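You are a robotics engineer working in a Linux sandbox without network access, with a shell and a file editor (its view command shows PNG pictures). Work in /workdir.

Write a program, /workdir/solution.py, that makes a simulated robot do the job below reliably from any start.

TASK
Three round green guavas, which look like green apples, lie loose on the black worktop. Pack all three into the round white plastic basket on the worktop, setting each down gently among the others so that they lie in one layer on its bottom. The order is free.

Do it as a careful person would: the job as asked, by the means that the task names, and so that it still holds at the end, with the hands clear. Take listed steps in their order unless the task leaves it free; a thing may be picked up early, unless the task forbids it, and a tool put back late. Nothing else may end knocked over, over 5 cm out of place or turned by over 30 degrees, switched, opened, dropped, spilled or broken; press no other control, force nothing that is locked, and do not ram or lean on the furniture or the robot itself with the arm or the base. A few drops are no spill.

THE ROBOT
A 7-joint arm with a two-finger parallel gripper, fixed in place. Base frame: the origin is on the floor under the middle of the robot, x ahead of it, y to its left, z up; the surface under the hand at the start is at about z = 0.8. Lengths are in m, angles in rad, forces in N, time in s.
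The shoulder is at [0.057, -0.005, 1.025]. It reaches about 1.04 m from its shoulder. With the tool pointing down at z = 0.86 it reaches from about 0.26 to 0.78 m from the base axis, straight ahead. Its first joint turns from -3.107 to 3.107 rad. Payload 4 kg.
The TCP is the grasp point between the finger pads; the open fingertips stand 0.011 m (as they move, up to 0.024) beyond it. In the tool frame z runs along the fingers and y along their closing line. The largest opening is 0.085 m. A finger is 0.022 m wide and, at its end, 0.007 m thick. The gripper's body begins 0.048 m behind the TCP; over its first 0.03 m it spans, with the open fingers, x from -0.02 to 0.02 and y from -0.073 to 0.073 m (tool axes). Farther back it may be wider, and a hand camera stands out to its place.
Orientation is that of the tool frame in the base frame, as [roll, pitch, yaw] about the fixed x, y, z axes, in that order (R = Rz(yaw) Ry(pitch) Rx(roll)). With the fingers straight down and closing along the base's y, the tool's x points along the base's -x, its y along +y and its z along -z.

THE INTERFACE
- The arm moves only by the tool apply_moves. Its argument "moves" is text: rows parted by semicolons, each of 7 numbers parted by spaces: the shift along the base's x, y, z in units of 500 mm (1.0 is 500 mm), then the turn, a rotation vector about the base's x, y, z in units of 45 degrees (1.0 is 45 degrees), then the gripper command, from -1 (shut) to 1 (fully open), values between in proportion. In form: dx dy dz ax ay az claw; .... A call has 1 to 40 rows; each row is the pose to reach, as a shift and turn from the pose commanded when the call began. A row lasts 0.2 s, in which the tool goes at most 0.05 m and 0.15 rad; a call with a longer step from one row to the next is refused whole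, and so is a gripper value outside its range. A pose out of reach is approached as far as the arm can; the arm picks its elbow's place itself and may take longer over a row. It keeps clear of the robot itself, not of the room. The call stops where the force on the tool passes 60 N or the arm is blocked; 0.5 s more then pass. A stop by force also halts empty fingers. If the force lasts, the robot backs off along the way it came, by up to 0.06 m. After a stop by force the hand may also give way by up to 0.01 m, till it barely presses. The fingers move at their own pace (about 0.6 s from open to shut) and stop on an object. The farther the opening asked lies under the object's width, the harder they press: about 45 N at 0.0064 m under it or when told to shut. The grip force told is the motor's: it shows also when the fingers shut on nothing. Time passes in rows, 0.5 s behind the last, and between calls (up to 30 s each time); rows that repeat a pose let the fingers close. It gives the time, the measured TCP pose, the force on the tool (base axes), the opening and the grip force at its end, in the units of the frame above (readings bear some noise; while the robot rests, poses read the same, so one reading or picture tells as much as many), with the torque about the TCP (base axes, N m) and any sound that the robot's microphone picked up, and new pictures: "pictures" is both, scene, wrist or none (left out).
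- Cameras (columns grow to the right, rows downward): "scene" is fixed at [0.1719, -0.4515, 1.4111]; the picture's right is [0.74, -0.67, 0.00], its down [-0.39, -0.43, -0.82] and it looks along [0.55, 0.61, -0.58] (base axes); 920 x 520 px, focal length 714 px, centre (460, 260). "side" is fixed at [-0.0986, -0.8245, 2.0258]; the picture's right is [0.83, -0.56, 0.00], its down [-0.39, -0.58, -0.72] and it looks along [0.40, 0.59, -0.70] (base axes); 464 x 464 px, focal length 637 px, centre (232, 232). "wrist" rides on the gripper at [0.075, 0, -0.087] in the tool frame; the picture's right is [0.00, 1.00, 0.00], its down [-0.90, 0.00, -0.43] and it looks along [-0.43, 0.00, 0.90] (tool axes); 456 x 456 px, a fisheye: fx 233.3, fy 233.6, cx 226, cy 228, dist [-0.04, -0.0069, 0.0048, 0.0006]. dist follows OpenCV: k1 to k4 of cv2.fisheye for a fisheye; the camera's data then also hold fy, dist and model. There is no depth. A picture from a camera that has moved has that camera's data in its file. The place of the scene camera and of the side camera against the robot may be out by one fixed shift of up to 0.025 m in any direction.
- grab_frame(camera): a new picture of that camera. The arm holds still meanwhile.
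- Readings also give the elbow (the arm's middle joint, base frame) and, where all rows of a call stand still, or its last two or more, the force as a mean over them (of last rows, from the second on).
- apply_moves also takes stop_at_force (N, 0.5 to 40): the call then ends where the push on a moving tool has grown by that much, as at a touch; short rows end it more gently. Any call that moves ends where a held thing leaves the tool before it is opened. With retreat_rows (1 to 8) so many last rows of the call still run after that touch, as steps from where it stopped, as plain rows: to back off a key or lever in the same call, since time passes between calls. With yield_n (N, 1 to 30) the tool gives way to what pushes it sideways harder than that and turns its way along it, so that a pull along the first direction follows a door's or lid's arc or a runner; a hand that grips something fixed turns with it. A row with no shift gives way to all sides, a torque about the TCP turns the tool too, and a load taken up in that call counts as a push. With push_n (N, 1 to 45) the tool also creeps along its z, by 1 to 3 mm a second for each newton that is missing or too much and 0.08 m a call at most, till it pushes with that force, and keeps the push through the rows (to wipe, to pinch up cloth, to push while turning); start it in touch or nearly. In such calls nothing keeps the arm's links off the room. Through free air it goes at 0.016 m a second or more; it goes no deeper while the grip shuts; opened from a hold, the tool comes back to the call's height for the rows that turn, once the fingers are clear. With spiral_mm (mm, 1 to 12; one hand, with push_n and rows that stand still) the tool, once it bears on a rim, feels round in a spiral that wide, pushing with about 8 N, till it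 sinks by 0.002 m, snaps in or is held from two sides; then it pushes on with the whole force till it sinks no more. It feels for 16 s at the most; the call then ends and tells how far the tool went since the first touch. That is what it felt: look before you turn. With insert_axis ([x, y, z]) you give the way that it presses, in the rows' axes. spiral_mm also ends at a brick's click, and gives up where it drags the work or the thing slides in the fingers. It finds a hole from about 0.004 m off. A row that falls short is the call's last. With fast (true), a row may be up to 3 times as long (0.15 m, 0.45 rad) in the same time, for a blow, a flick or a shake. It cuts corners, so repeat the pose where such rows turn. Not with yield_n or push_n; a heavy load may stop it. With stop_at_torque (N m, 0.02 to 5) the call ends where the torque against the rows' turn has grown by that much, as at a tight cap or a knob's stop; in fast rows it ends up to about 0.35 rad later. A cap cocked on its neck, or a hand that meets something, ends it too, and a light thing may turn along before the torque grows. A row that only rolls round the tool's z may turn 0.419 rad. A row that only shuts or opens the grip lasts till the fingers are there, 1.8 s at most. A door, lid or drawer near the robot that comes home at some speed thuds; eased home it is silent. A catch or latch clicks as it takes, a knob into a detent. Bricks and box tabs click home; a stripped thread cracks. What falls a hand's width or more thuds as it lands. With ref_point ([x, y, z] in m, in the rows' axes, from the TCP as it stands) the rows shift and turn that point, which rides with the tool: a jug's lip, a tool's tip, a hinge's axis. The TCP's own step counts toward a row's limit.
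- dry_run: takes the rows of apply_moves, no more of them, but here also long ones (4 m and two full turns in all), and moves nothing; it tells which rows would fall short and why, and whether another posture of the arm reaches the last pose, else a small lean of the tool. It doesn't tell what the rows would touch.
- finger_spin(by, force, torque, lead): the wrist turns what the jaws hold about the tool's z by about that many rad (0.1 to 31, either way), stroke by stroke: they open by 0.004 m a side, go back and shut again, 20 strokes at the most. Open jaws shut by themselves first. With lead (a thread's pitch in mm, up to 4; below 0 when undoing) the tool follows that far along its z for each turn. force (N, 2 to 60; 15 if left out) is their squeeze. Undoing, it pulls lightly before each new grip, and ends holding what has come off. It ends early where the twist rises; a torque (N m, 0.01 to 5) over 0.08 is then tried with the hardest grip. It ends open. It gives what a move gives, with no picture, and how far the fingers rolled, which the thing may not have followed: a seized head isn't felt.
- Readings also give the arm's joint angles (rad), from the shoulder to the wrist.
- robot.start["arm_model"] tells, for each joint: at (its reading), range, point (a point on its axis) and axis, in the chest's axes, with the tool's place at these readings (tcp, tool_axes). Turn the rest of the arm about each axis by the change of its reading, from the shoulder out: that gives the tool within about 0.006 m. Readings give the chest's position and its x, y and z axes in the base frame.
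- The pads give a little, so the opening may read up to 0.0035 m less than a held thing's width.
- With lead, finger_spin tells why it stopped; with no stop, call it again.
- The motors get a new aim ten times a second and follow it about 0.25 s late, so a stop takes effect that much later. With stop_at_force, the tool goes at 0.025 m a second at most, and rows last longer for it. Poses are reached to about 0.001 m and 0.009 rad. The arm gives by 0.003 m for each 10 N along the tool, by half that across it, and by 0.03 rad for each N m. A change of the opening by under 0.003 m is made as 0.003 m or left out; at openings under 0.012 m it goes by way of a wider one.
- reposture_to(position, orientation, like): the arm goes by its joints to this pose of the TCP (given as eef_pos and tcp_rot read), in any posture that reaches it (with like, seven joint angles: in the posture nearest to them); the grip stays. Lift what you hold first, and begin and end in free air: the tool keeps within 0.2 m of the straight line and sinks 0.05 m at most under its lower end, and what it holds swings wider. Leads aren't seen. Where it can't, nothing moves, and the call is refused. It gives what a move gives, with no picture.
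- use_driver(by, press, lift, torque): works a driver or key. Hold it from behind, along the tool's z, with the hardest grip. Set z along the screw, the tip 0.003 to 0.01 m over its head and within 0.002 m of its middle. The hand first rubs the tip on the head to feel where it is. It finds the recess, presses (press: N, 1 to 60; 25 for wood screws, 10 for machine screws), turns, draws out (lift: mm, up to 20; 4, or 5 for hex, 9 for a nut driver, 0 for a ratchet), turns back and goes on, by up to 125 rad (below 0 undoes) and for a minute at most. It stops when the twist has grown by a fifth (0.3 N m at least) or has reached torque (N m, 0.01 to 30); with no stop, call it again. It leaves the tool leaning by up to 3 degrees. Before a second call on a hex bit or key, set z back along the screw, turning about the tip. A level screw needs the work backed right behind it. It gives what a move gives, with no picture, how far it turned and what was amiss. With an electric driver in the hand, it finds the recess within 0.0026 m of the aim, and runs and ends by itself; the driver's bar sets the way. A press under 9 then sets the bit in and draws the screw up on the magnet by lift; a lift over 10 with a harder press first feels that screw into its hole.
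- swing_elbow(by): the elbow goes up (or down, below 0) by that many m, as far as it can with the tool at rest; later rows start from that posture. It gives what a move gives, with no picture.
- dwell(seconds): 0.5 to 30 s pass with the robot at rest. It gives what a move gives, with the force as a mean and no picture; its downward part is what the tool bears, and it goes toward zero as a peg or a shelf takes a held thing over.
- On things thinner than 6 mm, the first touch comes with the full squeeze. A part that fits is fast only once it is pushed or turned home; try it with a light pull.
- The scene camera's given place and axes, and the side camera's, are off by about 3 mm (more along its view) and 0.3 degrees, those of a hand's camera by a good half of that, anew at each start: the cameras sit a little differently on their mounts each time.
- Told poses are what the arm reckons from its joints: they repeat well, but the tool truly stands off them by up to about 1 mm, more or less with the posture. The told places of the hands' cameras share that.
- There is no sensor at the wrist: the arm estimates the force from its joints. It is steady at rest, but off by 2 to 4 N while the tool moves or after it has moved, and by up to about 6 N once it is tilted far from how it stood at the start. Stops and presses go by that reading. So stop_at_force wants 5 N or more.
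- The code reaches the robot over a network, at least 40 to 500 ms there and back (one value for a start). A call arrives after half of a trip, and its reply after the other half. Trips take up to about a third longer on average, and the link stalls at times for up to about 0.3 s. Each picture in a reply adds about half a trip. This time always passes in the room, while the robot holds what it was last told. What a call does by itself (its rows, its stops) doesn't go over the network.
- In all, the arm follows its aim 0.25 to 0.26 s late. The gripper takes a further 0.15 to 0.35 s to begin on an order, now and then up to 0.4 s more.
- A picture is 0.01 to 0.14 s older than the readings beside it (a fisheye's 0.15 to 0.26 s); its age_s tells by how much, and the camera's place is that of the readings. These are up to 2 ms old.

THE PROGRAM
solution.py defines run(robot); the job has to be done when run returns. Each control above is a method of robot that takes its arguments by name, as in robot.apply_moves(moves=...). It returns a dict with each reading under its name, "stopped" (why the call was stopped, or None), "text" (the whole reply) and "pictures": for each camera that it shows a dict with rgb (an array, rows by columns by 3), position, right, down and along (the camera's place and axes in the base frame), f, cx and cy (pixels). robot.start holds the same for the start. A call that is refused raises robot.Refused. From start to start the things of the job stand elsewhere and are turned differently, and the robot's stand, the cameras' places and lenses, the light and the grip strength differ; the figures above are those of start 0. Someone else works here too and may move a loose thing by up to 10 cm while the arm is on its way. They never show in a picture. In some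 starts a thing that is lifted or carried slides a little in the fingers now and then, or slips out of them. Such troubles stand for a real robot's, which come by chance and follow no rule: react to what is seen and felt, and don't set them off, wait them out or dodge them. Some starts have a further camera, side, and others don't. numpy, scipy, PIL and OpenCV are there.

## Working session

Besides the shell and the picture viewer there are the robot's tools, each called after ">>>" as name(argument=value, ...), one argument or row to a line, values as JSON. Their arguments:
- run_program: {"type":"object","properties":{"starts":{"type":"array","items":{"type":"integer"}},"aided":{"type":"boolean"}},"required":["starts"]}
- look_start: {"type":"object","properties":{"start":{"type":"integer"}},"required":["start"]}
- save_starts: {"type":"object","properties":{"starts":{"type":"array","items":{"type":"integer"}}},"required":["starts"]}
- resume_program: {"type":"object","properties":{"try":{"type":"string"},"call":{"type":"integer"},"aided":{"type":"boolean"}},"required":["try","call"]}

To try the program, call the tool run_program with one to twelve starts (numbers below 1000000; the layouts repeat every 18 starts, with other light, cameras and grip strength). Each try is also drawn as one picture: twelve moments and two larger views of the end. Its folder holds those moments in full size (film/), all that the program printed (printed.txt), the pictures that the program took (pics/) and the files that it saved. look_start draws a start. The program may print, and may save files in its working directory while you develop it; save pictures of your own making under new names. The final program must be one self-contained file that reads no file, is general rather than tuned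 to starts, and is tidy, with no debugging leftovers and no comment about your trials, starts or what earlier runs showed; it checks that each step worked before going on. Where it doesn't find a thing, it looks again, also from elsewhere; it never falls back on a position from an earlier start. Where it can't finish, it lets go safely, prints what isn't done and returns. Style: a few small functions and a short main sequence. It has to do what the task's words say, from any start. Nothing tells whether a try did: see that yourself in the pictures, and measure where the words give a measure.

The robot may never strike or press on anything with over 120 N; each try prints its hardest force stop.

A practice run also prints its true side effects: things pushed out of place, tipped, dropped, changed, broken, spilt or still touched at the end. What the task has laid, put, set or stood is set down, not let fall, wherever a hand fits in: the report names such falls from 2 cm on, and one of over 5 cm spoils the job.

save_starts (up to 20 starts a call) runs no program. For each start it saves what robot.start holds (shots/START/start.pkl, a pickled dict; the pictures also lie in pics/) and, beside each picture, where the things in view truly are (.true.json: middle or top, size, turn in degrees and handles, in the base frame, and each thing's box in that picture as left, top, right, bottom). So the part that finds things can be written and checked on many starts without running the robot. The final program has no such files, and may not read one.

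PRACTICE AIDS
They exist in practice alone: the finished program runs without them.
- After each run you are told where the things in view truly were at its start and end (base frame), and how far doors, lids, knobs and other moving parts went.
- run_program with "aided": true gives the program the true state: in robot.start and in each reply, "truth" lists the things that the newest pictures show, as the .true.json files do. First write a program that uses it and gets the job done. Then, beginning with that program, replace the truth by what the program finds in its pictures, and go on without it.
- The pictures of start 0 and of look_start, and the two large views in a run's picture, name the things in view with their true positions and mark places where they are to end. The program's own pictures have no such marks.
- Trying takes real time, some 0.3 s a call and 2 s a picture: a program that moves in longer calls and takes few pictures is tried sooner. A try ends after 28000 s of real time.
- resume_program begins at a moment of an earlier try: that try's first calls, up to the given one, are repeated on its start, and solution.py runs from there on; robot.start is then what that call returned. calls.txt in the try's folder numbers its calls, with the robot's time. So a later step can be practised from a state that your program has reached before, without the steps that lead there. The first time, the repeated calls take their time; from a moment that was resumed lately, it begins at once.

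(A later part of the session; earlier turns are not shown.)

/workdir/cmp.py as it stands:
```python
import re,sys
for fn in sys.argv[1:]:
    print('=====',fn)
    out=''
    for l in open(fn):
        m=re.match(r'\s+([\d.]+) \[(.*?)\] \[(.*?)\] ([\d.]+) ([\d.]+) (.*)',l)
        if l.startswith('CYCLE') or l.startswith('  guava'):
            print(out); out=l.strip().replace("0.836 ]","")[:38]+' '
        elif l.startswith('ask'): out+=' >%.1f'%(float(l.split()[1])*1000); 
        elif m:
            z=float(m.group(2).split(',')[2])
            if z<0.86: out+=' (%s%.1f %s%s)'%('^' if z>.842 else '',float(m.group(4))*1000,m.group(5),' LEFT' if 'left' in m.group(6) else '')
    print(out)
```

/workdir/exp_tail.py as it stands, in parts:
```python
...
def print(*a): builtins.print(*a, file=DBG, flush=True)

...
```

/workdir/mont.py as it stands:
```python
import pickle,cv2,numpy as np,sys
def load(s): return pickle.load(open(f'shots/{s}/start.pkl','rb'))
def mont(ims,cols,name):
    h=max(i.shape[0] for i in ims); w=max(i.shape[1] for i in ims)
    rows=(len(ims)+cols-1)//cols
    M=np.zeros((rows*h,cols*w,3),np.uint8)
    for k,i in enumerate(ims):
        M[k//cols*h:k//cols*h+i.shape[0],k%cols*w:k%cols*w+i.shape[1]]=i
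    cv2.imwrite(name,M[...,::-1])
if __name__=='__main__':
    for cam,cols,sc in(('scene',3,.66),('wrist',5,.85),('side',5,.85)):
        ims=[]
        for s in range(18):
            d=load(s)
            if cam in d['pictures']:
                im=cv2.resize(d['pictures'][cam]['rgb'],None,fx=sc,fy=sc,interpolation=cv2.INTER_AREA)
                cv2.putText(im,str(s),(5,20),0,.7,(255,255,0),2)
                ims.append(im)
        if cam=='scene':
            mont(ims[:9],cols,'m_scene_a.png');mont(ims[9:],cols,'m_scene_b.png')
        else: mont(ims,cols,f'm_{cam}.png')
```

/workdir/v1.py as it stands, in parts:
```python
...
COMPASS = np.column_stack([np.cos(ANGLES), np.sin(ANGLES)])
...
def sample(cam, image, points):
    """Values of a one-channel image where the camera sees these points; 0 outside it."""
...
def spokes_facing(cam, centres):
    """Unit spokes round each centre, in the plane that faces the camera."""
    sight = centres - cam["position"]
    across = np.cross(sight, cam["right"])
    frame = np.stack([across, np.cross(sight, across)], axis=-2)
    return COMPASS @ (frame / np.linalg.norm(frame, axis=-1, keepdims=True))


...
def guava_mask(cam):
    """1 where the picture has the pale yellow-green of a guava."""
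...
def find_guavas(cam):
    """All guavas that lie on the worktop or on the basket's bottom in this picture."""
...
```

>>> run_program(
  starts=[0,7,3,21,22],
  aided=true,
)

```text
start 0: the program ran to its end; ended at 234 s after 101 calls; force stops 0; side effects: guava broken; guava broken; picture: runs/010_start0/film.png
truly, at the start (base frame, m): guava middle [0.663, -0.178, 0.835], turned -71.0 degrees; guava basket top [0.841, 0.071, 0.804], turned -135.0 degrees; guava middle [0.632, -0.006, 0.833], turned -124.0 degrees; guava middle [0.464, 0.199, 0.835], turned -84.0 degrees; second ring key middle [0.491, 0.272, 0.806], slid to -0.0 (shut 0.0, open 0.002); plastic basket middle [0.841, 0.071, 0.83], turned -135.0 degrees; bag of dried onions middle [0.587, 0.124, 1.46], turned -135.0 degrees; pepper jar lid middle [0.936, -0.118, 0.944], turned -100.0 degrees; plastic bowl middle [0.813, -0.247, 0.827], turned -135.0 degrees; hob plus key middle [0.407, 0.357, 0.806], slid to -0.0 (shut 0.0, open 0.002); bag of greens middle [0.795, 0.345, 0.893]; pepper jar middle [0.936, -0.118, 0.874], turned -100.0 degrees
truly, at the end (base frame, m): guava middle [0.664, -0.176, 0.835], turned -72.0 degrees; guava basket top [0.841, 0.071, 0.804], turned -135.0 degrees; guava middle [0.633, -0.008, 0.833], turned -132.0 degrees; guava middle [0.465, 0.2, 0.835], turned -84.0 degrees; second ring key middle [0.491, 0.272, 0.806], slid to -0.0 (shut 0.0, open 0.002); hob plus key middle [0.407, 0.357, 0.806], slid to -0.0 (shut 0.0, open 0.002); hob power key middle [0.364, 0.4, 0.806], slid to -0.0 (shut 0.0, open 0.002); hob minus key middle [0.322, 0.442, 0.806], slid to -0.0 (shut 0.0, open 0.002); bag of greens middle [0.795, 0.345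, 0.893]; plastic basket middle [0.841, 0.071, 0.83], turned -135.0 degrees; first ring key middle [0.237, 0.527, 0.806], slid to -0.0 (shut 0.0, open 0.002); kettle switch middle [0.391, 0.638, 0.844], turned to 0.0 degrees (shut 0.0, open 14.0)
truly, parts that move: second ring key slides from 0 (shut) to 2 (open) mm: -0 at the start, -0 to -0 on the way, -0 at the end; hob plus key slides from 0 (shut) to 2 (open) mm: -0 at the start, -0 to -0 on the way, -0 at the end; hob power key slides from 0 (shut) to 2 (open) mm: -0 at the start, -0 to -0 on the way, -0 at the end; flask carrying handle turns from -130 (shut) to 0 (open) degrees: 0 at the start, 0 to 0 on the way, 0 at the end; hob minus key slides from 0 (shut) to 2 (open) mm: -0 at the start, -0 to -0 on the way, -0 at the end; first ring key slides from 0 (shut) to 2 (open) mm: -0 at the start, -0 to -0 on the way, -0 at the end; kettle switch turns from 0 (shut) to 14 (open) degrees: 0 at the start, 0 to 0 on the way, 0 at the end

start 7: the program ran to its end; ended at 248 s after 101 calls; force stops 0; side effects: none; picture: runs/010_start7/film.png
truly, at the start (base frame, m): guava middle [0.582, -0.09, 0.835], turned 142.0 degrees; guava basket top [0.735, 0.035, 0.804], turned -135.0 degrees; guava middle [0.523, -0.178, 0.833], turned 70.0 degrees; guava middle [0.308, 0.168, 0.835], turned -98.0 degrees; second ring key middle [0.385, 0.237, 0.806], slid to -0.0 (shut 0.0, open 0.002); bag of dried onions middle [0.481, 0.088, 1.46], turned -135.0 degrees; hob plus key middle [0.3, 0.322, 0.806], slid to -0.0 (shut 0.0, open 0.002); hob power key middle [0.258, 0.364, 0.806], slid to -0.0 (shut 0.0, open 0.002); plastic basket middle [0.735, 0.035, 0.83], turned -135.0 degrees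; bag of greens middle [0.689, 0.31, 0.893]
truly, at the end (base frame, m): guava middle [0.584, -0.09, 0.835], turned 142.0 degrees; guava basket top [0.735, 0.035, 0.804], turned -135.0 degrees; guava middle [0.529, -0.176, 0.833], turned 66.0 degrees; guava middle [0.308, 0.169, 0.835], turned -98.0 degrees; second ring key middle [0.385, 0.237, 0.806], slid to -0.0 (shut 0.0, open 0.002); hob plus key middle [0.3, 0.322, 0.806], slid to -0.0 (shut 0.0, open 0.002); hob power key middle [0.258, 0.364, 0.806], slid to -0.0 (shut 0.0, open 0.002); hob minus key middle [0.216, 0.407, 0.806], slid to -0.0 (shut 0.0, open 0.002); first ring key middle [0.131, 0.491, 0.806], slid to -0.0 (shut 0.0, open 0.002); bag of greens middle [0.689, 0.31, 0.893]; kettle switch middle [0.285, 0.603, 0.844], turned to 0.0 degrees (shut 0.0, open 14.0)
truly, parts that move: second ring key slides from 0 (shut) to 2 (open) mm: -0 at the start, -0 to -0 on the way, -0 at the end; hob plus key slides from 0 (shut) to 2 (open) mm: -0 at the start, -0 to -0 on the way, -0 at the end; hob power key slides from 0 (shut) to 2 (open) mm: -0 at the start, -0 to -0 on the way, -0 at the end; hob minus key slides from 0 (shut) to 2 (open) mm: -0 at the start, -0 to -0 on the way, -0 at the end; flask carrying handle turns from -130 (shut) to 0 (open) degrees: 0 at the start, 0 to 0 on the way, 0 at the end; first ring key slides from 0 (shut) to 2 (open) mm: -0 at the start, -0 to -0 on the way, -0 at the end; kettle switch turns from 0 (shut) to 14 (open) degrees: 0 at the start, 0 to 0 on the way, 0 at the end

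start 3: the program ran to its end; ended at 231 s after 103 calls; force stops 0; side effects: guava broken; picture: runs/010_start3/film.png
truly, at the start (base frame, m): guava middle [0.561, -0.162, 0.835], turned -93.0 degrees; guava basket top [0.771, 0.071, 0.804], turned -135.0 degrees; guava middle [0.526, 0.023, 0.833], turned -110.0 degrees; guava middle [0.28, 0.318, 0.835], turned -148.0 degrees; hob plus key middle [0.336, 0.357, 0.806], slid to -0.0 (shut 0.0, open 0.002); hob power key middle [0.293, 0.4, 0.806], slid to -0.0 (shut 0.0, open 0.002); hob minus key middle [0.251, 0.442, 0.806], slid to -0.0 (shut 0.0, open 0.002); second ring key middle [0.421, 0.272, 0.806], slid to -0.0 (shut 0.0, open 0.002); first ring key middle [0.166, 0.527, 0.806], slid to -0.0 (shut 0.0, open 0.002); kettle switch middle [0.32, 0.638, 0.844], turned to 0.0 degrees (shut 0.0, open 14.0); glass kettle middle [0.329, 0.715, 0.929], turned -97.0 degrees; bag of greens middle [0.724, 0.345, 0.893]; kettle base middle [0.334, 0.748, 0.817], turned -97.0 degrees
truly, at the end (base frame, m): guava middle [0.55, -0.158, 0.835], turned -95.0 degrees; guava basket top [0.771, 0.071, 0.804], turned -135.0 degrees; guava middle [0.526, 0.022, 0.833], turned -118.0 degrees; guava middle [0.278, 0.321, 0.835], turned -153.0 degrees; hob plus key middle [0.336, 0.357, 0.806], slid to -0.0 (shut 0.0, open 0.002); hob power key middle [0.293, 0.4, 0.806], slid to -0.0 (shut 0.0, open 0.002); hob minus key middle [0.251, 0.442, 0.806], slid to -0.0 (shut 0.0, open 0.002); second ring key middle [0.421, 0.272, 0.806], slid to -0.0 (shut 0.0, open 0.002); kettle switch middle [0.32, 0.638, 0.844], turned to 0.0 degrees (shut 0.0, open 14.0); glass kettle middle [0.329, 0.715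, 0.929], turned -97.0 degrees; kettle base middle [0.334, 0.748, 0.817], turned -97.0 degrees; bag of greens middle [0.724, 0.345, 0.893]
truly, parts that move: hob plus key slides from 0 (shut) to 2 (open) mm: -0 at the start, -0 to -0 on the way, -0 at the end; hob power key slides from 0 (shut) to 2 (open) mm: -0 at the start, -0 to -0 on the way, -0 at the end; hob minus key slides from 0 (shut) to 2 (open) mm: -0 at the start, -0 to -0 on the way, -0 at the end; second ring key slides from 0 (shut) to 2 (open) mm: -0 at the start, -0 to -0 on the way, -0 at the end; first ring key slides from 0 (shut) to 2 (open) mm: -0 at the start, -0 to -0 on the way, -0 at the end; kettle switch turns from 0 (shut) to 14 (open) degrees: 0 at the start, 0 to 0 on the way, 0 at the end; flask carrying handle turns from -130 (shut) to 0 (open) degrees: 0 at the start, 0 to 0 on the way, 0 at the end

start 21: the program ran to its end; ended at 247 s after 103 calls; force stops 0; side effects: guava broken; picture: runs/010_start21/film.png
truly, at the start (base frame, m): guava middle [0.56, -0.162, 0.835], turned -93.0 degrees; guava basket top [0.771, 0.071, 0.804], turned -135.0 degrees; guava middle [0.526, 0.023, 0.833], turned -110.0 degrees; guava middle [0.28, 0.318, 0.835], turned -148.0 degrees; second ring key middle [0.421, 0.272, 0.806], slid to -0.0 (shut 0.0, open 0.002); plastic basket middle [0.771, 0.071, 0.83], turned -135.0 degrees; bag of dried onions middle [0.516, 0.124, 1.46], turned -135.0 degrees; plastic bowl middle [0.742, -0.247, 0.827], turned -135.0 degrees; pepper jar lid middle [0.865, -0.118, 0.944], turned -100.0 degrees; hob plus key middle [0.336, 0.357, 0.806], slid to -0.0 (shut 0.0, open 0.002); flask carrying handle middle [0.756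, -0.346, 1.027], turned to 0.0 degrees (shut -130.0, open 0.0); pepper jar middle [0.865, -0.118, 0.874], turned -100.0 degrees
truly, at the end (base frame, m): guava middle [0.561, -0.16, 0.835], turned -93.0 degrees; guava basket top [0.771, 0.071, 0.804], turned -135.0 degrees; guava middle [0.522, 0.021, 0.833], turned -113.0 degrees; guava middle [0.282, 0.317, 0.835], turned -148.0 degrees; hob plus key middle [0.336, 0.357, 0.806], slid to -0.0 (shut 0.0, open 0.002); hob power key middle [0.293, 0.4, 0.806], slid to -0.0 (shut 0.0, open 0.002); hob minus key middle [0.251, 0.442, 0.806], slid to -0.0 (shut 0.0, open 0.002); second ring key middle [0.421, 0.272, 0.806], slid to -0.0 (shut 0.0, open 0.002); first ring key middle [0.166, 0.527, 0.806], slid to -0.0 (shut 0.0, open 0.002); kettle switch middle [0.32, 0.638, 0.844], turned to 0.0 degrees (shut 0.0, open 14.0); glass kettle middle [0.33, 0.714, 0.929], turned -97.0 degrees; bag of greens middle [0.724, 0.345, 0.893]; kettle base middle [0.334, 0.748, 0.817], turned -97.0 degrees; kettle lid middle [0.334, 0.743, 1.039], turned to -0.0 degrees (shut 0.0, open 82.0)
truly, parts that move: second ring key slides from 0 (shut) to 2 (open) mm: -0 at the start, -0 to -0 on the way, -0 at the end; hob plus key slides from 0 (shut) to 2 (open) mm: -0 at the start, -0 to -0 on the way, -0 at the end; flask carrying handle turns from -130 (shut) to 0 (open) degrees: 0 at the start, 0 to 0 on the way, 0 at the end; hob power key slides from 0 (shut) to 2 (open) mm: -0 at the start, -0 to -0 on the way, -0 at the end; hob minus key slides from 0 (shut) to 2 (open) mm: -0 at the start, -0 to -0 on the way, -0 at the end; first ring key slides from 0 (shut) to 2 (open) mm: -0 at the start, -0 to -0 on the way, -0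 at the end; kettle switch turns from 0 (shut) to 14 (open) degrees: 0 at the start, 0 to 0 on the way, 0 at the end; kettle lid turns from 0 (shut) to 82 (open) degrees: -0 at the start, -0 to -0 on the way, -0 at the end

start 22: the program ran to its end; ended at 239 s after 103 calls; force stops 0; side effects: guava broken; picture: runs/010_start22/film.png
truly, at the start (base frame, m): guava middle [0.526, -0.194, 0.835], turned -139.0 degrees; guava basket top [0.735, 0.035, 0.804], turned -135.0 degrees; guava middle [0.439, 0.06, 0.833], turned -141.0 degrees; guava middle [0.287, 0.181, 0.835], turned 100.0 degrees; plastic basket middle [0.735, 0.035, 0.83], turned -135.0 degrees; plastic bowl middle [0.707, -0.283, 0.827], turned -135.0 degrees; pepper jar lid middle [0.829, -0.153, 0.944], turned -100.0 degrees; pepper jar middle [0.829, -0.153, 0.874], turned -100.0 degrees; flask carrying handle middle [0.721, -0.381, 1.027], turned to 0.0 degrees (shut -130.0, open 0.0); salt jar lid middle [0.902, -0.071, 0.944], turned -60.0 degrees; salt jar middle [0.902, -0.071, 0.874], turned -60.0 degrees; vacuum flask middle [0.782, -0.395, 0.972], turned -120.0 degrees; second ring key middle [0.385, 0.237, 0.806], slid to -0.0 (shut 0.0, open 0.002); chopping board stand middle [0.907, -0.25, 0.897], turned -135.0 degrees; sugar jar lid middle [0.877, 0.149, 0.944], turned -85.0 degrees; chopping board middle [0.941, -0.254, 0.96], turned -135.0 degrees
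truly, at the end (base frame, m): guava middle [0.529, -0.197, 0.835], turned -136.0 degrees; guava basket top [0.735, 0.035, 0.804], turned -135.0 degrees; guava middle [0.439, 0.06, 0.833], turned -140.0 degrees; guava middle [0.288, 0.179, 0.835], turned 99.0 degrees; second ring key middle [0.385, 0.237, 0.806], slid to -0.0 (shut 0.0, open 0.002); hob plus key middle [0.3, 0.322, 0.806], slid to -0.0 (shut 0.0, open 0.002); hob power key middle [0.258, 0.364, 0.806], slid to -0.0 (shut 0.0, open 0.002); hob minus key middle [0.216, 0.407, 0.806], slid to -0.0 (shut 0.0, open 0.002); bag of greens middle [0.689, 0.31, 0.893]; kettle switch middle [0.285, 0.603, 0.844], turned to 0.0 degrees (shut 0.0, open 14.0)
truly, parts that move: flask carrying handle turns from -130 (shut) to 0 (open) degrees: 0 at the start, 0 to 0 on the way, 0 at the end; second ring key slides from 0 (shut) to 2 (open) mm: -0 at the start, -0 to -0 on the way, -0 at the end; hob plus key slides from 0 (shut) to 2 (open) mm: -0 at the start, -0 to -0 on the way, -0 at the end; kettle switch turns from 0 (shut) to 14 (open) degrees: 0 at the start, 0 to 0 on the way, 0 at the end; hob power key slides from 0 (shut) to 2 (open) mm: -0 at the start, -0 to -0 on the way, -0 at the end; hob minus key slides from 0 (shut) to 2 (open) mm: -0 at the start, -0 to -0 on the way, -0 at the end; first ring key slides from 0 (shut) to 2 (open) mm: -0 at the start, -0 to -0 on the way, -0 at the end
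```

```bash
cd /workdir && python cmp.py runs/010_start*/dbg.txt | sed 's/(8[45].[0-9] 0.[0-9])//g'
```

```text
===== runs/010_start0/dbg.txt

guava [ 0.6635 -0.1764   0.07672554905  
CYCLE 0 d 0.017  >74.7 (75.2 0.1) >59.7 (62.4 17.2) (^62.4 14.2) (^62.4 13.9) (62.4 14.4) 
CYCLE 1 d 0.017  >59.7 (62.8 12.2) (^62.4 11.0) (62.4 12.0) 
CYCLE 2 d 0.017  >74.7 (74.8 0.0) >59.7 (62.4 14.2) (^62.0 13.8) (62.4 14.6) 
CYCLE 3 d 0.017  >59.7 (62.0 12.7) (^62.0 12.1) (62.0 12.3) 
guava [ 0.6643 -0.1753   0.07046654282 
guava [ 0.6321 -0.0056   0.07343853554  
CYCLE 0 d 0.0125  >60.9 (63.3 11.1) (^61.2 4.4 LEFT) (^61.2 4.5) (61.2 5.3) 
CYCLE 1 d 0.0125  >71.4 (72.1 0.1) >60.9 (62.0 4.1) (^61.6 2.6 LEFT) (61.6 3.1) 
CYCLE 2 d 0.0125  >60.9 (61.2 0.2 LEFT) (^61.6 0.0) (61.2 0.0) 
CYCLE 3 d 0.0125  >71.4 (71.2 0.2) >60.9 (61.2 0.1) (^61.2 0.1) (61.2 0.0) 
guava [ 0.6323 -0.0108   0.07363492787 
guava [0.4655 0.2002  0.07503565045162  
CYCLE 0 d 0.0145  >73.0 (73.2 0.0) >60.5 (64.0 16.8) (^63.6 16.2) (^63.6 15.6) (63.6 16.1) 
CYCLE 1 d 0.0145  >60.5 (64.0 15.9) (^64.0 15.2) (64.0 15.1) 
CYCLE 2 d 0.0145  >73.0 (73.2 0.1) >60.5 (63.6 17.0) (^63.6 16.3) (63.6 17.4) 
CYCLE 3 d 0.0145  >60.5 (63.6 15.8) (^63.6 15.3) (64.0 16.7) 
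guava [0.466  0.2013  0.07191476595630 
===== runs/010_start21/dbg.txt

guava [ 0.5623 -0.1612   0.07482409098  
CYCLE 0 d 0.017  >72.8 (73.3 0.4) >57.8 (62.7 15.4) (^62.4 16.7) (^62.4 16.7) (62.4 17.8) 
CYCLE 1 d 0.017  >57.8 (62.4 15.6) (^62.4 15.1) (62.7 16.3) 
CYCLE 2 d 0.017  >72.8 (73.3 0.1) >57.8 (62.4 15.5) (^62.4 15.1) (62.7 15.9) 
CYCLE 3 d 0.017  >57.8 (62.7 15.1) (^62.4 15.0) (62.7 16.2) 
guava [ 0.5622 -0.16     0.06957155096 
guava [0.5256 0.0222  0.07368914767085  
CYCLE 0 d 0.0125  >61.2 (65.3 15.1) (^65.3 14.4) (^65.3 13.9) (65.3 14.5) 
CYCLE 1 d 0.0125  >71.7 (72.3 0.0) >61.2 (65.6 14.8) (^65.6 13.7) (65.6 13.4) 
CYCLE 2 d 0.0125  >61.2 (65.6 14.9) (^65.6 15.1) (65.6 14.7) 
CYCLE 3 d 0.0125  >71.7 (72.0 0.1) >61.2 (65.9 14.4) (^65.6 14.4) (65.6 13.7) 
guava [0.5231 0.0218  0.07225769819875 
guava [0.2825 0.3175  0.07442778762278  
CYCLE 0 d 0.0145  >72.4 (73.3 0.4) >59.9 (64.6 17.0) (^64.3 15.5) (^64.3 15.8) (64.6 15.9) 
CYCLE 1 d 0.0145  >59.9 (64.3 15.9) (^64.3 15.3) (64.3 15.2) 
CYCLE 2 d 0.0145  >72.4 (72.3 0.0) >59.9 (64.6 16.1) (^64.3 15.6) (64.6 16.5) 
CYCLE 3 d 0.0145  >59.9 (64.3 15.0) (^64.3 15.6) (64.6 17.6) 
guava [0.2835 0.3171  0.07129759948670 
===== runs/010_start22/dbg.txt

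guava [ 0.5285 -0.1932   0.07513606186  
CYCLE 0 d 0.0145  >73.1 (73.6 0.6) >60.6 (64.4 19.4) (^64.0 18.1) (^64.0 18.1) (64.0 17.6) 
CYCLE 1 d 0.0145  >60.6 (63.6 16.6) (^63.6 16.2) (63.6 16.5) 
CYCLE 2 d 0.0145  >73.1 (73.3 0.0) >60.6 (64.0 14.8) (^63.6 14.5) (64.0 14.7) 
CYCLE 3 d 0.0145  >60.6 (64.0 13.6) (^63.6 13.1) (64.0 14.8) 
guava [ 0.5312 -0.1955   0.07130240454 
guava [0.4403 0.0617  0.07320916789087  
CYCLE 0 d 0.017  >56.2 (59.6 20.5) (^59.6 15.9) (^59.6 16.9) (59.6 16.6) 
CYCLE 1 d 0.017  >71.2 (71.0 0.1) >56.2 (59.6 17.2) (^59.6 16.8) (59.9 18.9) 
CYCLE 2 d 0.017  >56.2 (59.6 17.2) (^59.6 16.8) (59.9 17.9) 
CYCLE 3 d 0.017  >71.2 (71.0 0.1) >56.2 (59.6 17.9) (^59.6 17.3) (59.9 18.8) 
guava [0.444 0.061 0.836] 0.0639600413 
guava [0.2875 0.1812  0.07599236989415  
CYCLE 0 d 0.0125  >74.0 (74.0 0.0) >63.5 (65.9 9.1) (^65.1 10.7) (^65.1 10.3) (65.5 11.0) 
CYCLE 1 d 0.0125  >63.5 (65.5 10.6) (^65.5 10.2) (65.5 10.5) 
CYCLE 2 d 0.0125  >74.0 (74.0 0.1) >63.5 (65.5 9.3) (^65.5 8.6) (65.5 9.1) 
CYCLE 3 d 0.0125  >63.5 (65.5 10.7) (^65.1 10.1) (65.5 11.0) 
guava [0.2882 0.18    0.07320610225521 
===== runs/010_start3/dbg.txt

guava [ 0.5604 -0.1564   0.07651189016  
CYCLE 0 d 0.017  >74.5 (74.5 0.1 LEFT) >59.5 (^63.6 16.1) (^63.2 15.5) (^63.2 16.2) (^63.6 16.6) (^85.2 0.1)
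CYCLE 1 d 0.017  >59.5 (^63.2 17.1) (^63.2 15.5) (^63.2 17.6) (^85.2 0.0)
CYCLE 2 d 0.017  >74.5 (^74.5 0.0) >59.5 (^62.7 16.7) (^62.7 16.5) (^63.2 17.3) (^85.2 0.0)
CYCLE 3 d 0.017  >59.5 (^62.7 16.6) (^62.7 17.1) (^63.2 18.2) (^85.2 0.0)
guava [ 0.55   -0.1548   0.07402311822 
guava [0.5249 0.0247  0.07586036388725  
CYCLE 0 d 0.0125  >63.4 (66.0 9.8) (^63.9 2.3 LEFT) (^63.9 3.0) (63.6 3.3) 
CYCLE 1 d 0.0125  >73.9 (74.5 0.1) >63.4 (63.9 2.0) (^63.6 1.5 LEFT) (63.9 3.0) 
CYCLE 2 d 0.0125  >63.4 (63.9 2.3) (^63.6 1.1 LEFT) (63.6 2.0) 
CYCLE 3 d 0.0125  >73.9 (74.5 0.1) >63.4 (63.9 2.4) (^63.6 0.8 LEFT) (63.9 2.1) 
guava [0.525  0.0238  0.07519072306620 
guava [0.279  0.3186  0.07745028313297  
CYCLE 0 d 0.0145  >75.5 (76.0 1.1) >63.0 (66.0 16.0) (^66.0 12.2) (^66.0 12.6) (66.5 12.6) 
CYCLE 1 d 0.0145  >63.0 (66.0 12.8) (^66.0 12.2) (66.5 12.9) 
CYCLE 2 d 0.0145  >75.5 (75.1 0.0) >63.0 (66.0 12.9) (^66.0 12.1) (66.5 13.6) 
CYCLE 3 d 0.0145  >63.0 (66.0 12.6) (^66.0 11.4) (66.5 14.0) 
guava [0.2779 0.3215  0.07582972412606 
===== runs/010_start7/dbg.txt

guava [ 0.5236 -0.1778   0.07433367135  
CYCLE 0 d 0.0145  >72.3 (72.4 1.1) >59.8 (64.4 13.5) (^64.0 13.4) (^64.0 13.5) (64.0 13.2) 
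CYCLE 1 d 0.0145  >59.8 (65.2 15.3) (^62.8 12.9) (63.2 13.6) 
CYCLE 2 d 0.0145  >72.3 (72.4 0.3) >59.8 (64.4 16.6) (^64.0 16.3) (64.4 17.1) 
CYCLE 3 d 0.0145  >59.8 (64.8 15.1) (^64.4 15.7) (64.8 15.8) 
guava [ 0.5292 -0.1766   0.07468655605 
guava [ 0.583  -0.0914   0.07628224500  
CYCLE 0 d 0.017  >59.3 (65.2 20.0) (^64.4 14.9) (^64.4 15.6) (64.8 16.1) 
CYCLE 1 d 0.017  >74.3 (74.4 0.1) >59.3 (64.4 18.9) (^64.4 15.6) (64.8 16.6) 
CYCLE 2 d 0.017  >59.3 (64.8 16.8) (^64.4 16.3) (64.8 16.8) 
CYCLE 3 d 0.017  >74.3 (74.4 0.0) >59.3 (64.8 16.2) (^64.4 15.7) (64.8 17.2) 
guava [ 0.5847 -0.092    0.07410645158 
guava [0.3084 0.169   0.07671710348142  
CYCLE 0 d 0.0125  >74.7 (75.2 0.5) >64.2 (67.6 13.4) (^67.6 11.4) (^67.6 11.4) (67.6 11.4) 
CYCLE 1 d 0.0125  >64.2 (67.6 11.4) (^67.6 11.1) (67.6 11.2) 
CYCLE 2 d 0.0125  >74.7 (74.8 0.1) >64.2 (67.6 11.0) (^67.6 11.2) (68.0 12.2) 
CYCLE 3 d 0.0125  >64.2 (68.0 11.1) (^67.6 10.8) (68.0 12.9) 
guava [0.3087 0.1703  0.07798553543557 
```

```bash
cd /workdir && python - <<'E'
import pickle,numpy as np,cv2
from mont import mont
import v1
ims=[]
for st in (0,3,21,7):
    L=pickle.load(open(f'runs/010_start{st}/log.pkl','rb'))
    sel=[(s,c) for s,c in L if s['eef_pos'][2]<0.93]
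    for s,c in sel[0::4][:3]:
        im=c['rgb'].copy()
        m=v1.guava_mask(c).astype(np.uint8)
        im=(255*(im/255.)**0.6).astype(np.uint8)
        G=v1.find_guavas(c)
        # crop round the nearest guava
        g=min(G,key=lambda g:np.linalg.norm(g.centre[:2]-c['position'][:2]))
        yy,xx=np.mgrid[:456,:456].astype(float)
        u,v=int(v1.sample(c,xx,g.centre[None])[0]),int(v1.sample(c,yy,g.centre[None])[0])
        big=cv2.resize(im[v-75:v+75,u-75:u+75],None,fx=3,fy=3,interpolation=cv2.INTER_CUBIC)
        for p in g.outline:
            a,b=v1.sample(c,xx,p[None])[0],v1.sample(c,yy,p[None])[0]
            cv2.circle(big,(int((a-u+75.5)*3),int((b-v+75.5)*3)),1,(255,0,0),-1)
        cv2.putText(big,f"{st} {g.centre[:2].round(3)}",(5,20),0,.6,(255,255,0),2)
        ims.append(big)
mont(ims,3,'z.png')
E
```

```text
(no output)
```

View /workdir/z.png

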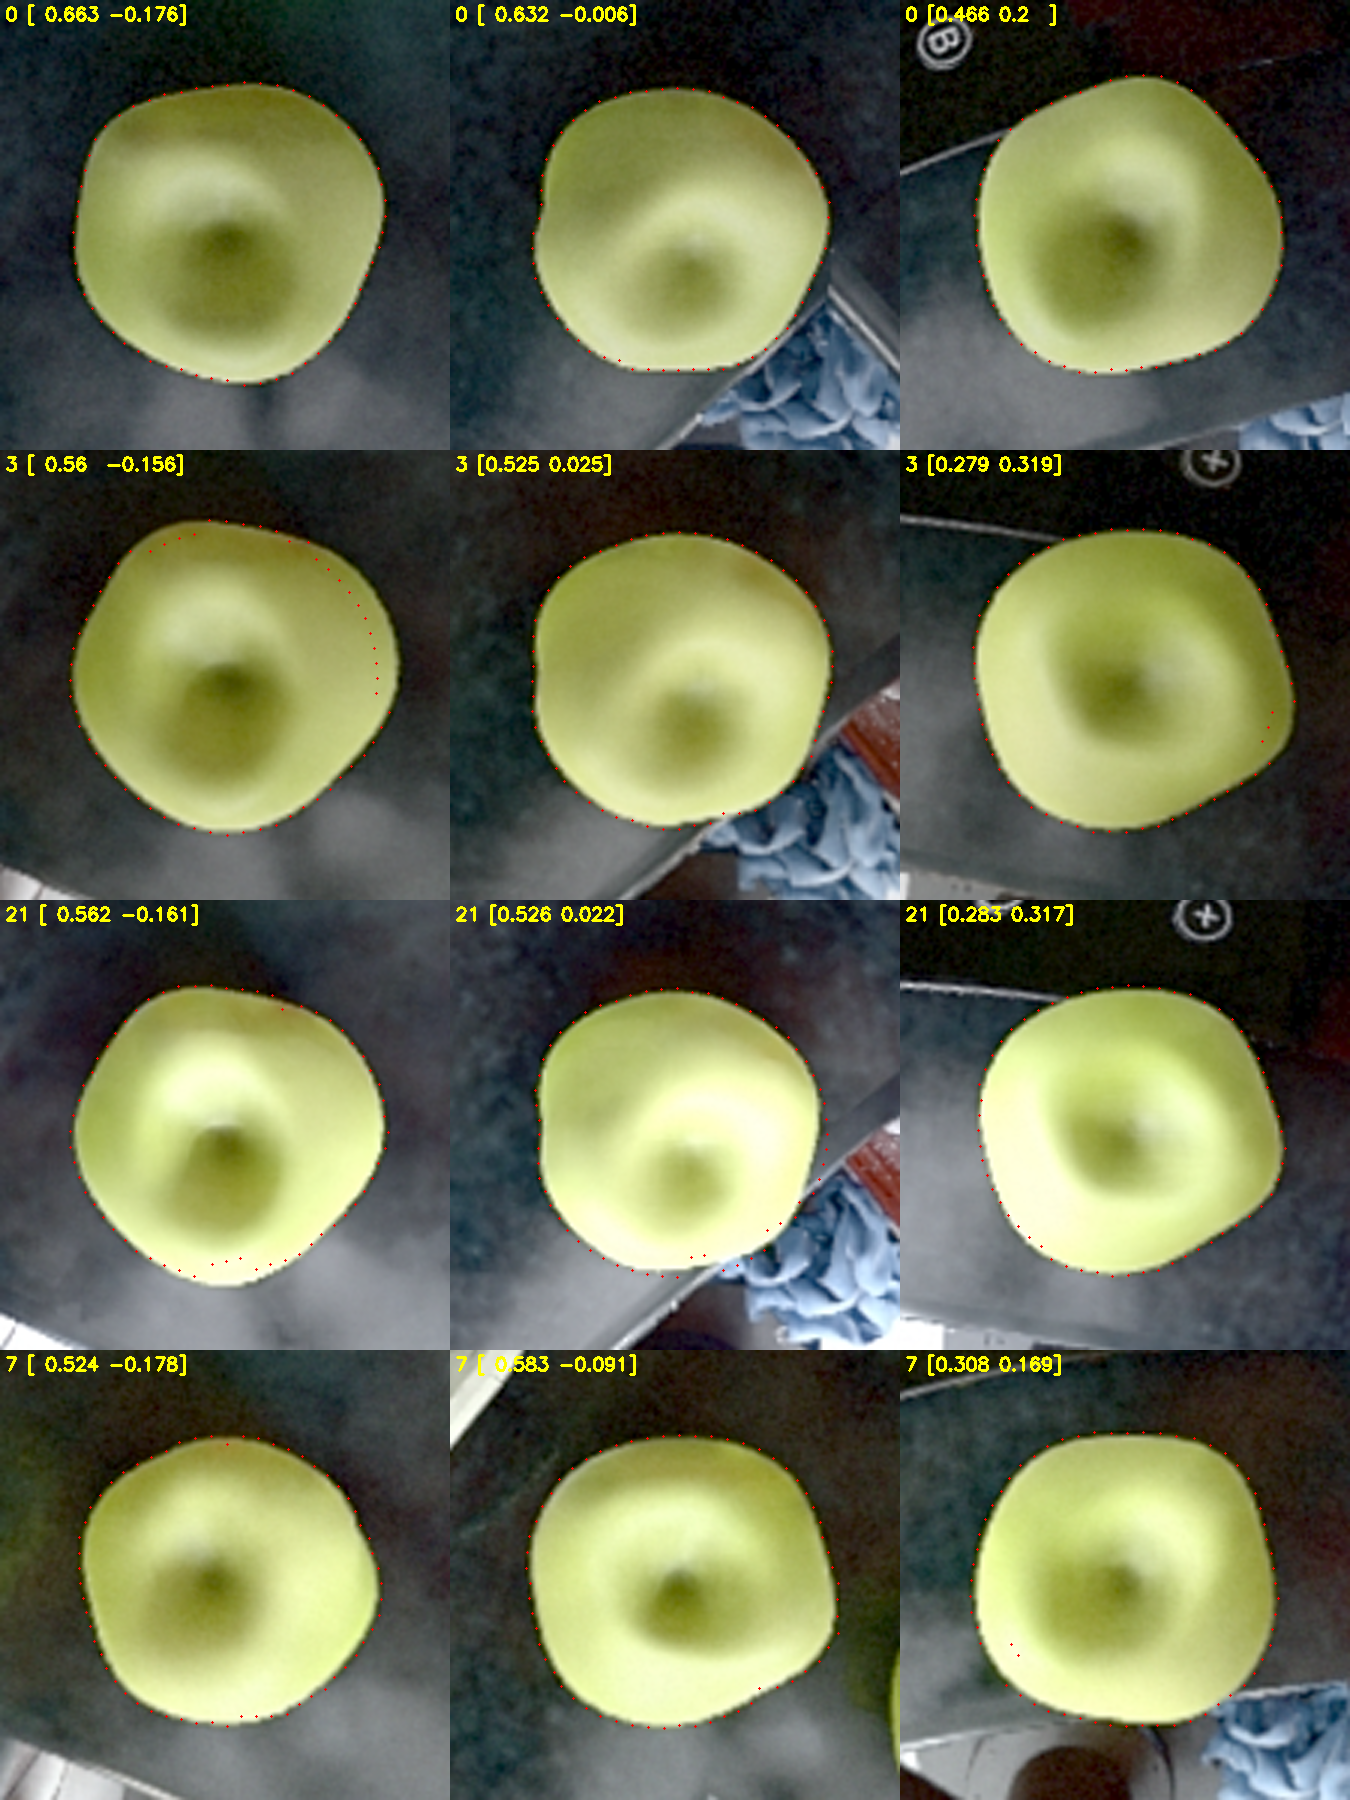

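```bash
cd /workdir && python - <<'E'
import pickle,numpy as np,json,glob,re
from scipy.spatial.transform import Rotation as R
for d in sorted(glob.glob('runs/00[6-9]_*')+glob.glob('runs/010_*')):
    st=int(d.split('start')[1])
    try: L=pickle.load(open(d+'/log.pkl','rb'))
    except Exception as e: continue
    T={}
    for f in glob.glob(f'shots/{st}/pics/*.true.json'):
        for t in json.load(open(f))['things']:
            if t['name']=='guava': T[tuple(np.round(t['centre'],2))]=t
    seen=set(); out=''
    for s,c in L:
        if abs(s['eef_pos'][2]-.909)<.003:
            for k,t in T.items():
                if np.hypot(*(np.array(s['eef_pos'][:2])-t['centre'][:2]))<.02 and k not in seen:
                    seen.add(k)
                    y=R.from_euler('xyz',s['tcp_rot']).apply([0,1,0])
                    out+=' | %s %s rel %3d'%(k[:2],'S' if t['size'][0]<.076 else 'L',(np.degrees(np.arctan2(y[1],y[0]))-t['yaw'])%180)
    print(d[5:],out.replace('np.float64',''))
E
cat shots/0/pics/000_scene.true.json | head -c 900
```

```text
006_start0  | ((0.66), (-0.18)) L rel 124 | ((0.63), (-0.01)) S rel  23 | ((0.46), (0.2)) L rel 130
006_start7  | ((0.58), (-0.09)) L rel  38 | ((0.52), (-0.18)) S rel  18 | ((0.31), (0.17)) L rel  52
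007_start0  | ((0.66), (-0.18)) L rel 124 | ((0.63), (-0.01)) S rel  23 | ((0.46), (0.2)) L rel 130
007_start3  | ((0.56), (-0.16)) L rel  15 | ((0.53), (0.02)) S rel  22
007_start7  | ((0.58), (-0.09)) L rel  38 | ((0.52), (-0.18)) S rel 118 | ((0.31), (0.17)) L rel  52
008_start0  | ((0.66), (-0.18)) L rel 134 | ((0.63), (-0.01)) S rel  23 | ((0.46), (0.2)) L rel 129
008_start7  | ((0.52), (-0.18)) S rel  18 | ((0.58), (-0.09)) L rel  38 | ((0.31), (0.17)) L rel  42
009_start0  | ((0.66), (-0.18)) L rel 134 | ((0.63), (-0.01)) S rel  23 | ((0.46), (0.2)) L rel 129
009_start21  | ((0.56), (-0.16)) L rel 125 | ((0.53), (0.02)) S rel 132 | ((0.28), (0.32)) L rel  43
009_start22  | ((0.53), (-0.19)) L rel 136 | ((0.44), (0.06)) S rel 120 | ((0.29), (0.18)) L rel  58
009_start3  | ((0.56), (-0.16)) L rel  25 | ((0.53), (0.02)) S rel  22 | ((0.28), (0.32)) L rel  53
009_start7  | ((0.52), (-0.18)) S rel  18 | ((0.58), (-0.09)) L rel  48 | ((0.31), (0.17)) L rel  52
010_start0  | ((0.66), (-0.18)) L rel 124 | ((0.63), (-0.01)) S rel  23 | ((0.46), (0.2)) L rel 130
010_start21  | ((0.56), (-0.16)) L rel 125 | ((0.53), (0.02)) S rel  22 | ((0.28), (0.32)) L rel  52
010_start22  | ((0.53), (-0.19)) L rel 136 | ((0.44), (0.06)) S rel 130 | ((0.29), (0.18)) L rel  58
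010_start3  | ((0.56), (-0.16)) L rel  15 | ((0.53), (0.02)) S rel  22 | ((0.28), (0.32)) L rel  53
010_start7  | ((0.52), (-0.18)) S rel  18 | ((0.58), (-0.09)) L rel  47 | ((0.31), (0.17)) L rel 132
{"time_s": 0.0, "things": [{"name": "guava", "centre": [0.663, -0.178, 0.835], "size": [0.078, 0.076, 0.074], "yaw": -71.0, "tilt": 5, "foot_top_z": [0.794, 0.877], "box": [591, 363, 664, 443]}, {"name": "guava basket", "top": [0.841, 0.071, 0.804], "size": [0.133, 0.133], "yaw": -135.0}, {"name": "guava", "centre": [0.632, -0.006, 0.833], "size": [0.074, 0.072, 0.07], "yaw": -124.0, "tilt": 19, "foot_top_z": [0.782, 0.883], "box": [462, 305, 521, 368]}, {"name": "guava", "centre": [0.464, 0.199, 0.835], "size": [0.078, 0.076, 0.074], "yaw": -84.0, "tilt": 5, "foot_top_z": [0.794, 0.877], "box": [244, 280, 308, 347]}, {"name": "second ring key", "centre": [0.491, 0.272, 0.806], "handles": [[0.491, 0.272, 0.807]], "moves": "slides", "axis": [0.0, 0.0, -1.0], "now": -0.0, "shut_open": [0.0, 0.002]}, {"name": "plastic basket", "centre": [0.841, 0.071, 0.83], "size": [0.264, 0.251, 0.06], "y
```

```bash
cd /workdir && cat > t_out.py <<'E'
import pickle,numpy as np,cv2,glob
from scipy.ndimage import gaussian_filter, median_filter
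from mont import mont
from v1 import *
def outline_of(cam, centre):
    radii = np.arange(0.026, 0.05, 0.0004)
    colours = cam["rgb"].astype(np.float32)
    for _ in range(2):
        spokes = spokes_facing(cam, centre)
        points = centre + radii[:, None, None] * spokes
        red, green, blue = (sample(cam, colours[..., k], points) for k in range(3))
        fall = np.maximum(*(-gaussian_filter(channel, (2, 0.5), order=(1, 0), mode=("nearest", "wrap")) for channel in ((red + green) / 2, (red + green) / 2 - blue)))
        lengths = median_filter(radii[fall.argmax(axis=0)], 5, mode="wrap")
        outline = centre + lengths[:, None] * spokes
        centre = centre + 2 * (outline.mean(axis=0) - centre)
    return outline
if __name__=='__main__':
  ims=[]
  for st in (0,3,21,7):
    L=pickle.load(open(f'runs/010_start{st}/log.pkl','rb'))
    sel=[(s,c) for s,c in L if s['eef_pos'][2]<0.93]
    for s,c in sel[0::4][:3]:
        im=(255*(c['rgb']/255.)**0.6).astype(np.uint8)
        g=min(find_guavas(c),key=lambda g:np.linalg.norm(g.centre[:2]-c['position'][:2]))
        o=outline_of(c,g.centre)
        yy,xx=np.mgrid[:456,:456].astype(float)
        u,v=int(sample(c,xx,g.centre[None])[0]),int(sample(c,yy,g.centre[None])[0])
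        big=cv2.resize(im[v-65:v+65,u-65:u+65],None,fx=2,fy=2,interpolation=cv2.INTER_CUBIC)
        for p in o:
            a,b=sample(c,xx,p[None])[0],sample(c,yy,p[None])[0]
            cv2.circle(big,(int((a-u+65.5)*2),int((b-v+65.5)*2)),1,(255,0,0),-1)
        ims.append(big)
        w=np.ptp(o[:,:2]@COMPASS[:30].T,axis=0)
        print(st,o.mean(0).round(4),(w*1000).round(1)[::2])
  mont(ims,4,'z.png')
E
python t_out.py
```

```text
0 [ 0.6636 -0.1764  0.836 ] [77.8 79.7 79.3 78.5 76.9 75.8 77.2 78.8 79.5 79.5 79.4 78.9 78.1 78.
 77.3]
0 [ 0.6321 -0.0056  0.836 ] [73.  74.4 75.2 75.4 75.2 73.8 72.5 73.2 74.4 74.8 74.5 74.3 74.2 74.2
 73.9]
0 [0.4655 0.2    0.836 ] [79.3 78.9 78.  75.6 74.  76.3 78.4 78.5 78.2 77.8 76.7 76.3 76.3 76.6
 77.7]
3 [ 0.5615 -0.1585  0.8358] [81.6 80.5 78.9 78.1 78.7 81.  81.7 82.  81.8 80.9 80.2 80.1 79.5 80.
 81.4]
3 [0.5249 0.0248 0.836 ] [75.8 75.8 76.4 77.4 77.8 77.5 75.9 74.3 74.6 76.3 76.7 77.  76.3 76.6
 76.2]
3 [0.2797 0.3181 0.836 ] [79.9 81.  81.  80.  78.3 77.  76.1 75.7 78.  80.8 82.3 82.  81.3 79.
 78.3]
21 [ 0.5613 -0.161   0.8361] [77.4 76.3 75.2 73.3 74.6 76.9 77.7 78.  77.8 77.  76.2 76.1 75.9 76.2
 77.3]
21 [0.5253 0.0223 0.836 ] [72.  72.5 73.7 74.6 75.  74.6 73.  70.7 70.8 72.3 72.7 73.  72.5 72.9
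 72.8]
21 [0.2824 0.3173 0.836 ] [76.  77.  76.9 76.2 74.7 73.3 73.1 72.5 74.4 76.7 77.9 77.8 76.9 74.7
 74.5]
7 [ 0.5236 -0.1778  0.836 ] [73.3 73.3 74.2 74.2 75.5 75.1 74.  72.3 72.1 73.8 73.7 73.7 74.  73.6
 73.6]
7 [ 0.5832 -0.0914  0.836 ] [74.4 74.5 75.7 77.8 79.5 79.5 79.  76.5 75.1 76.6 78.2 78.1 78.  76.7
 75.2]
7 [0.3081 0.1689 0.836 ] [79.3 78.3 76.1 74.8 76.6 78.  78.2 77.9 76.9 75.8 75.3 75.3 76.4 78.4
 79.8]
```

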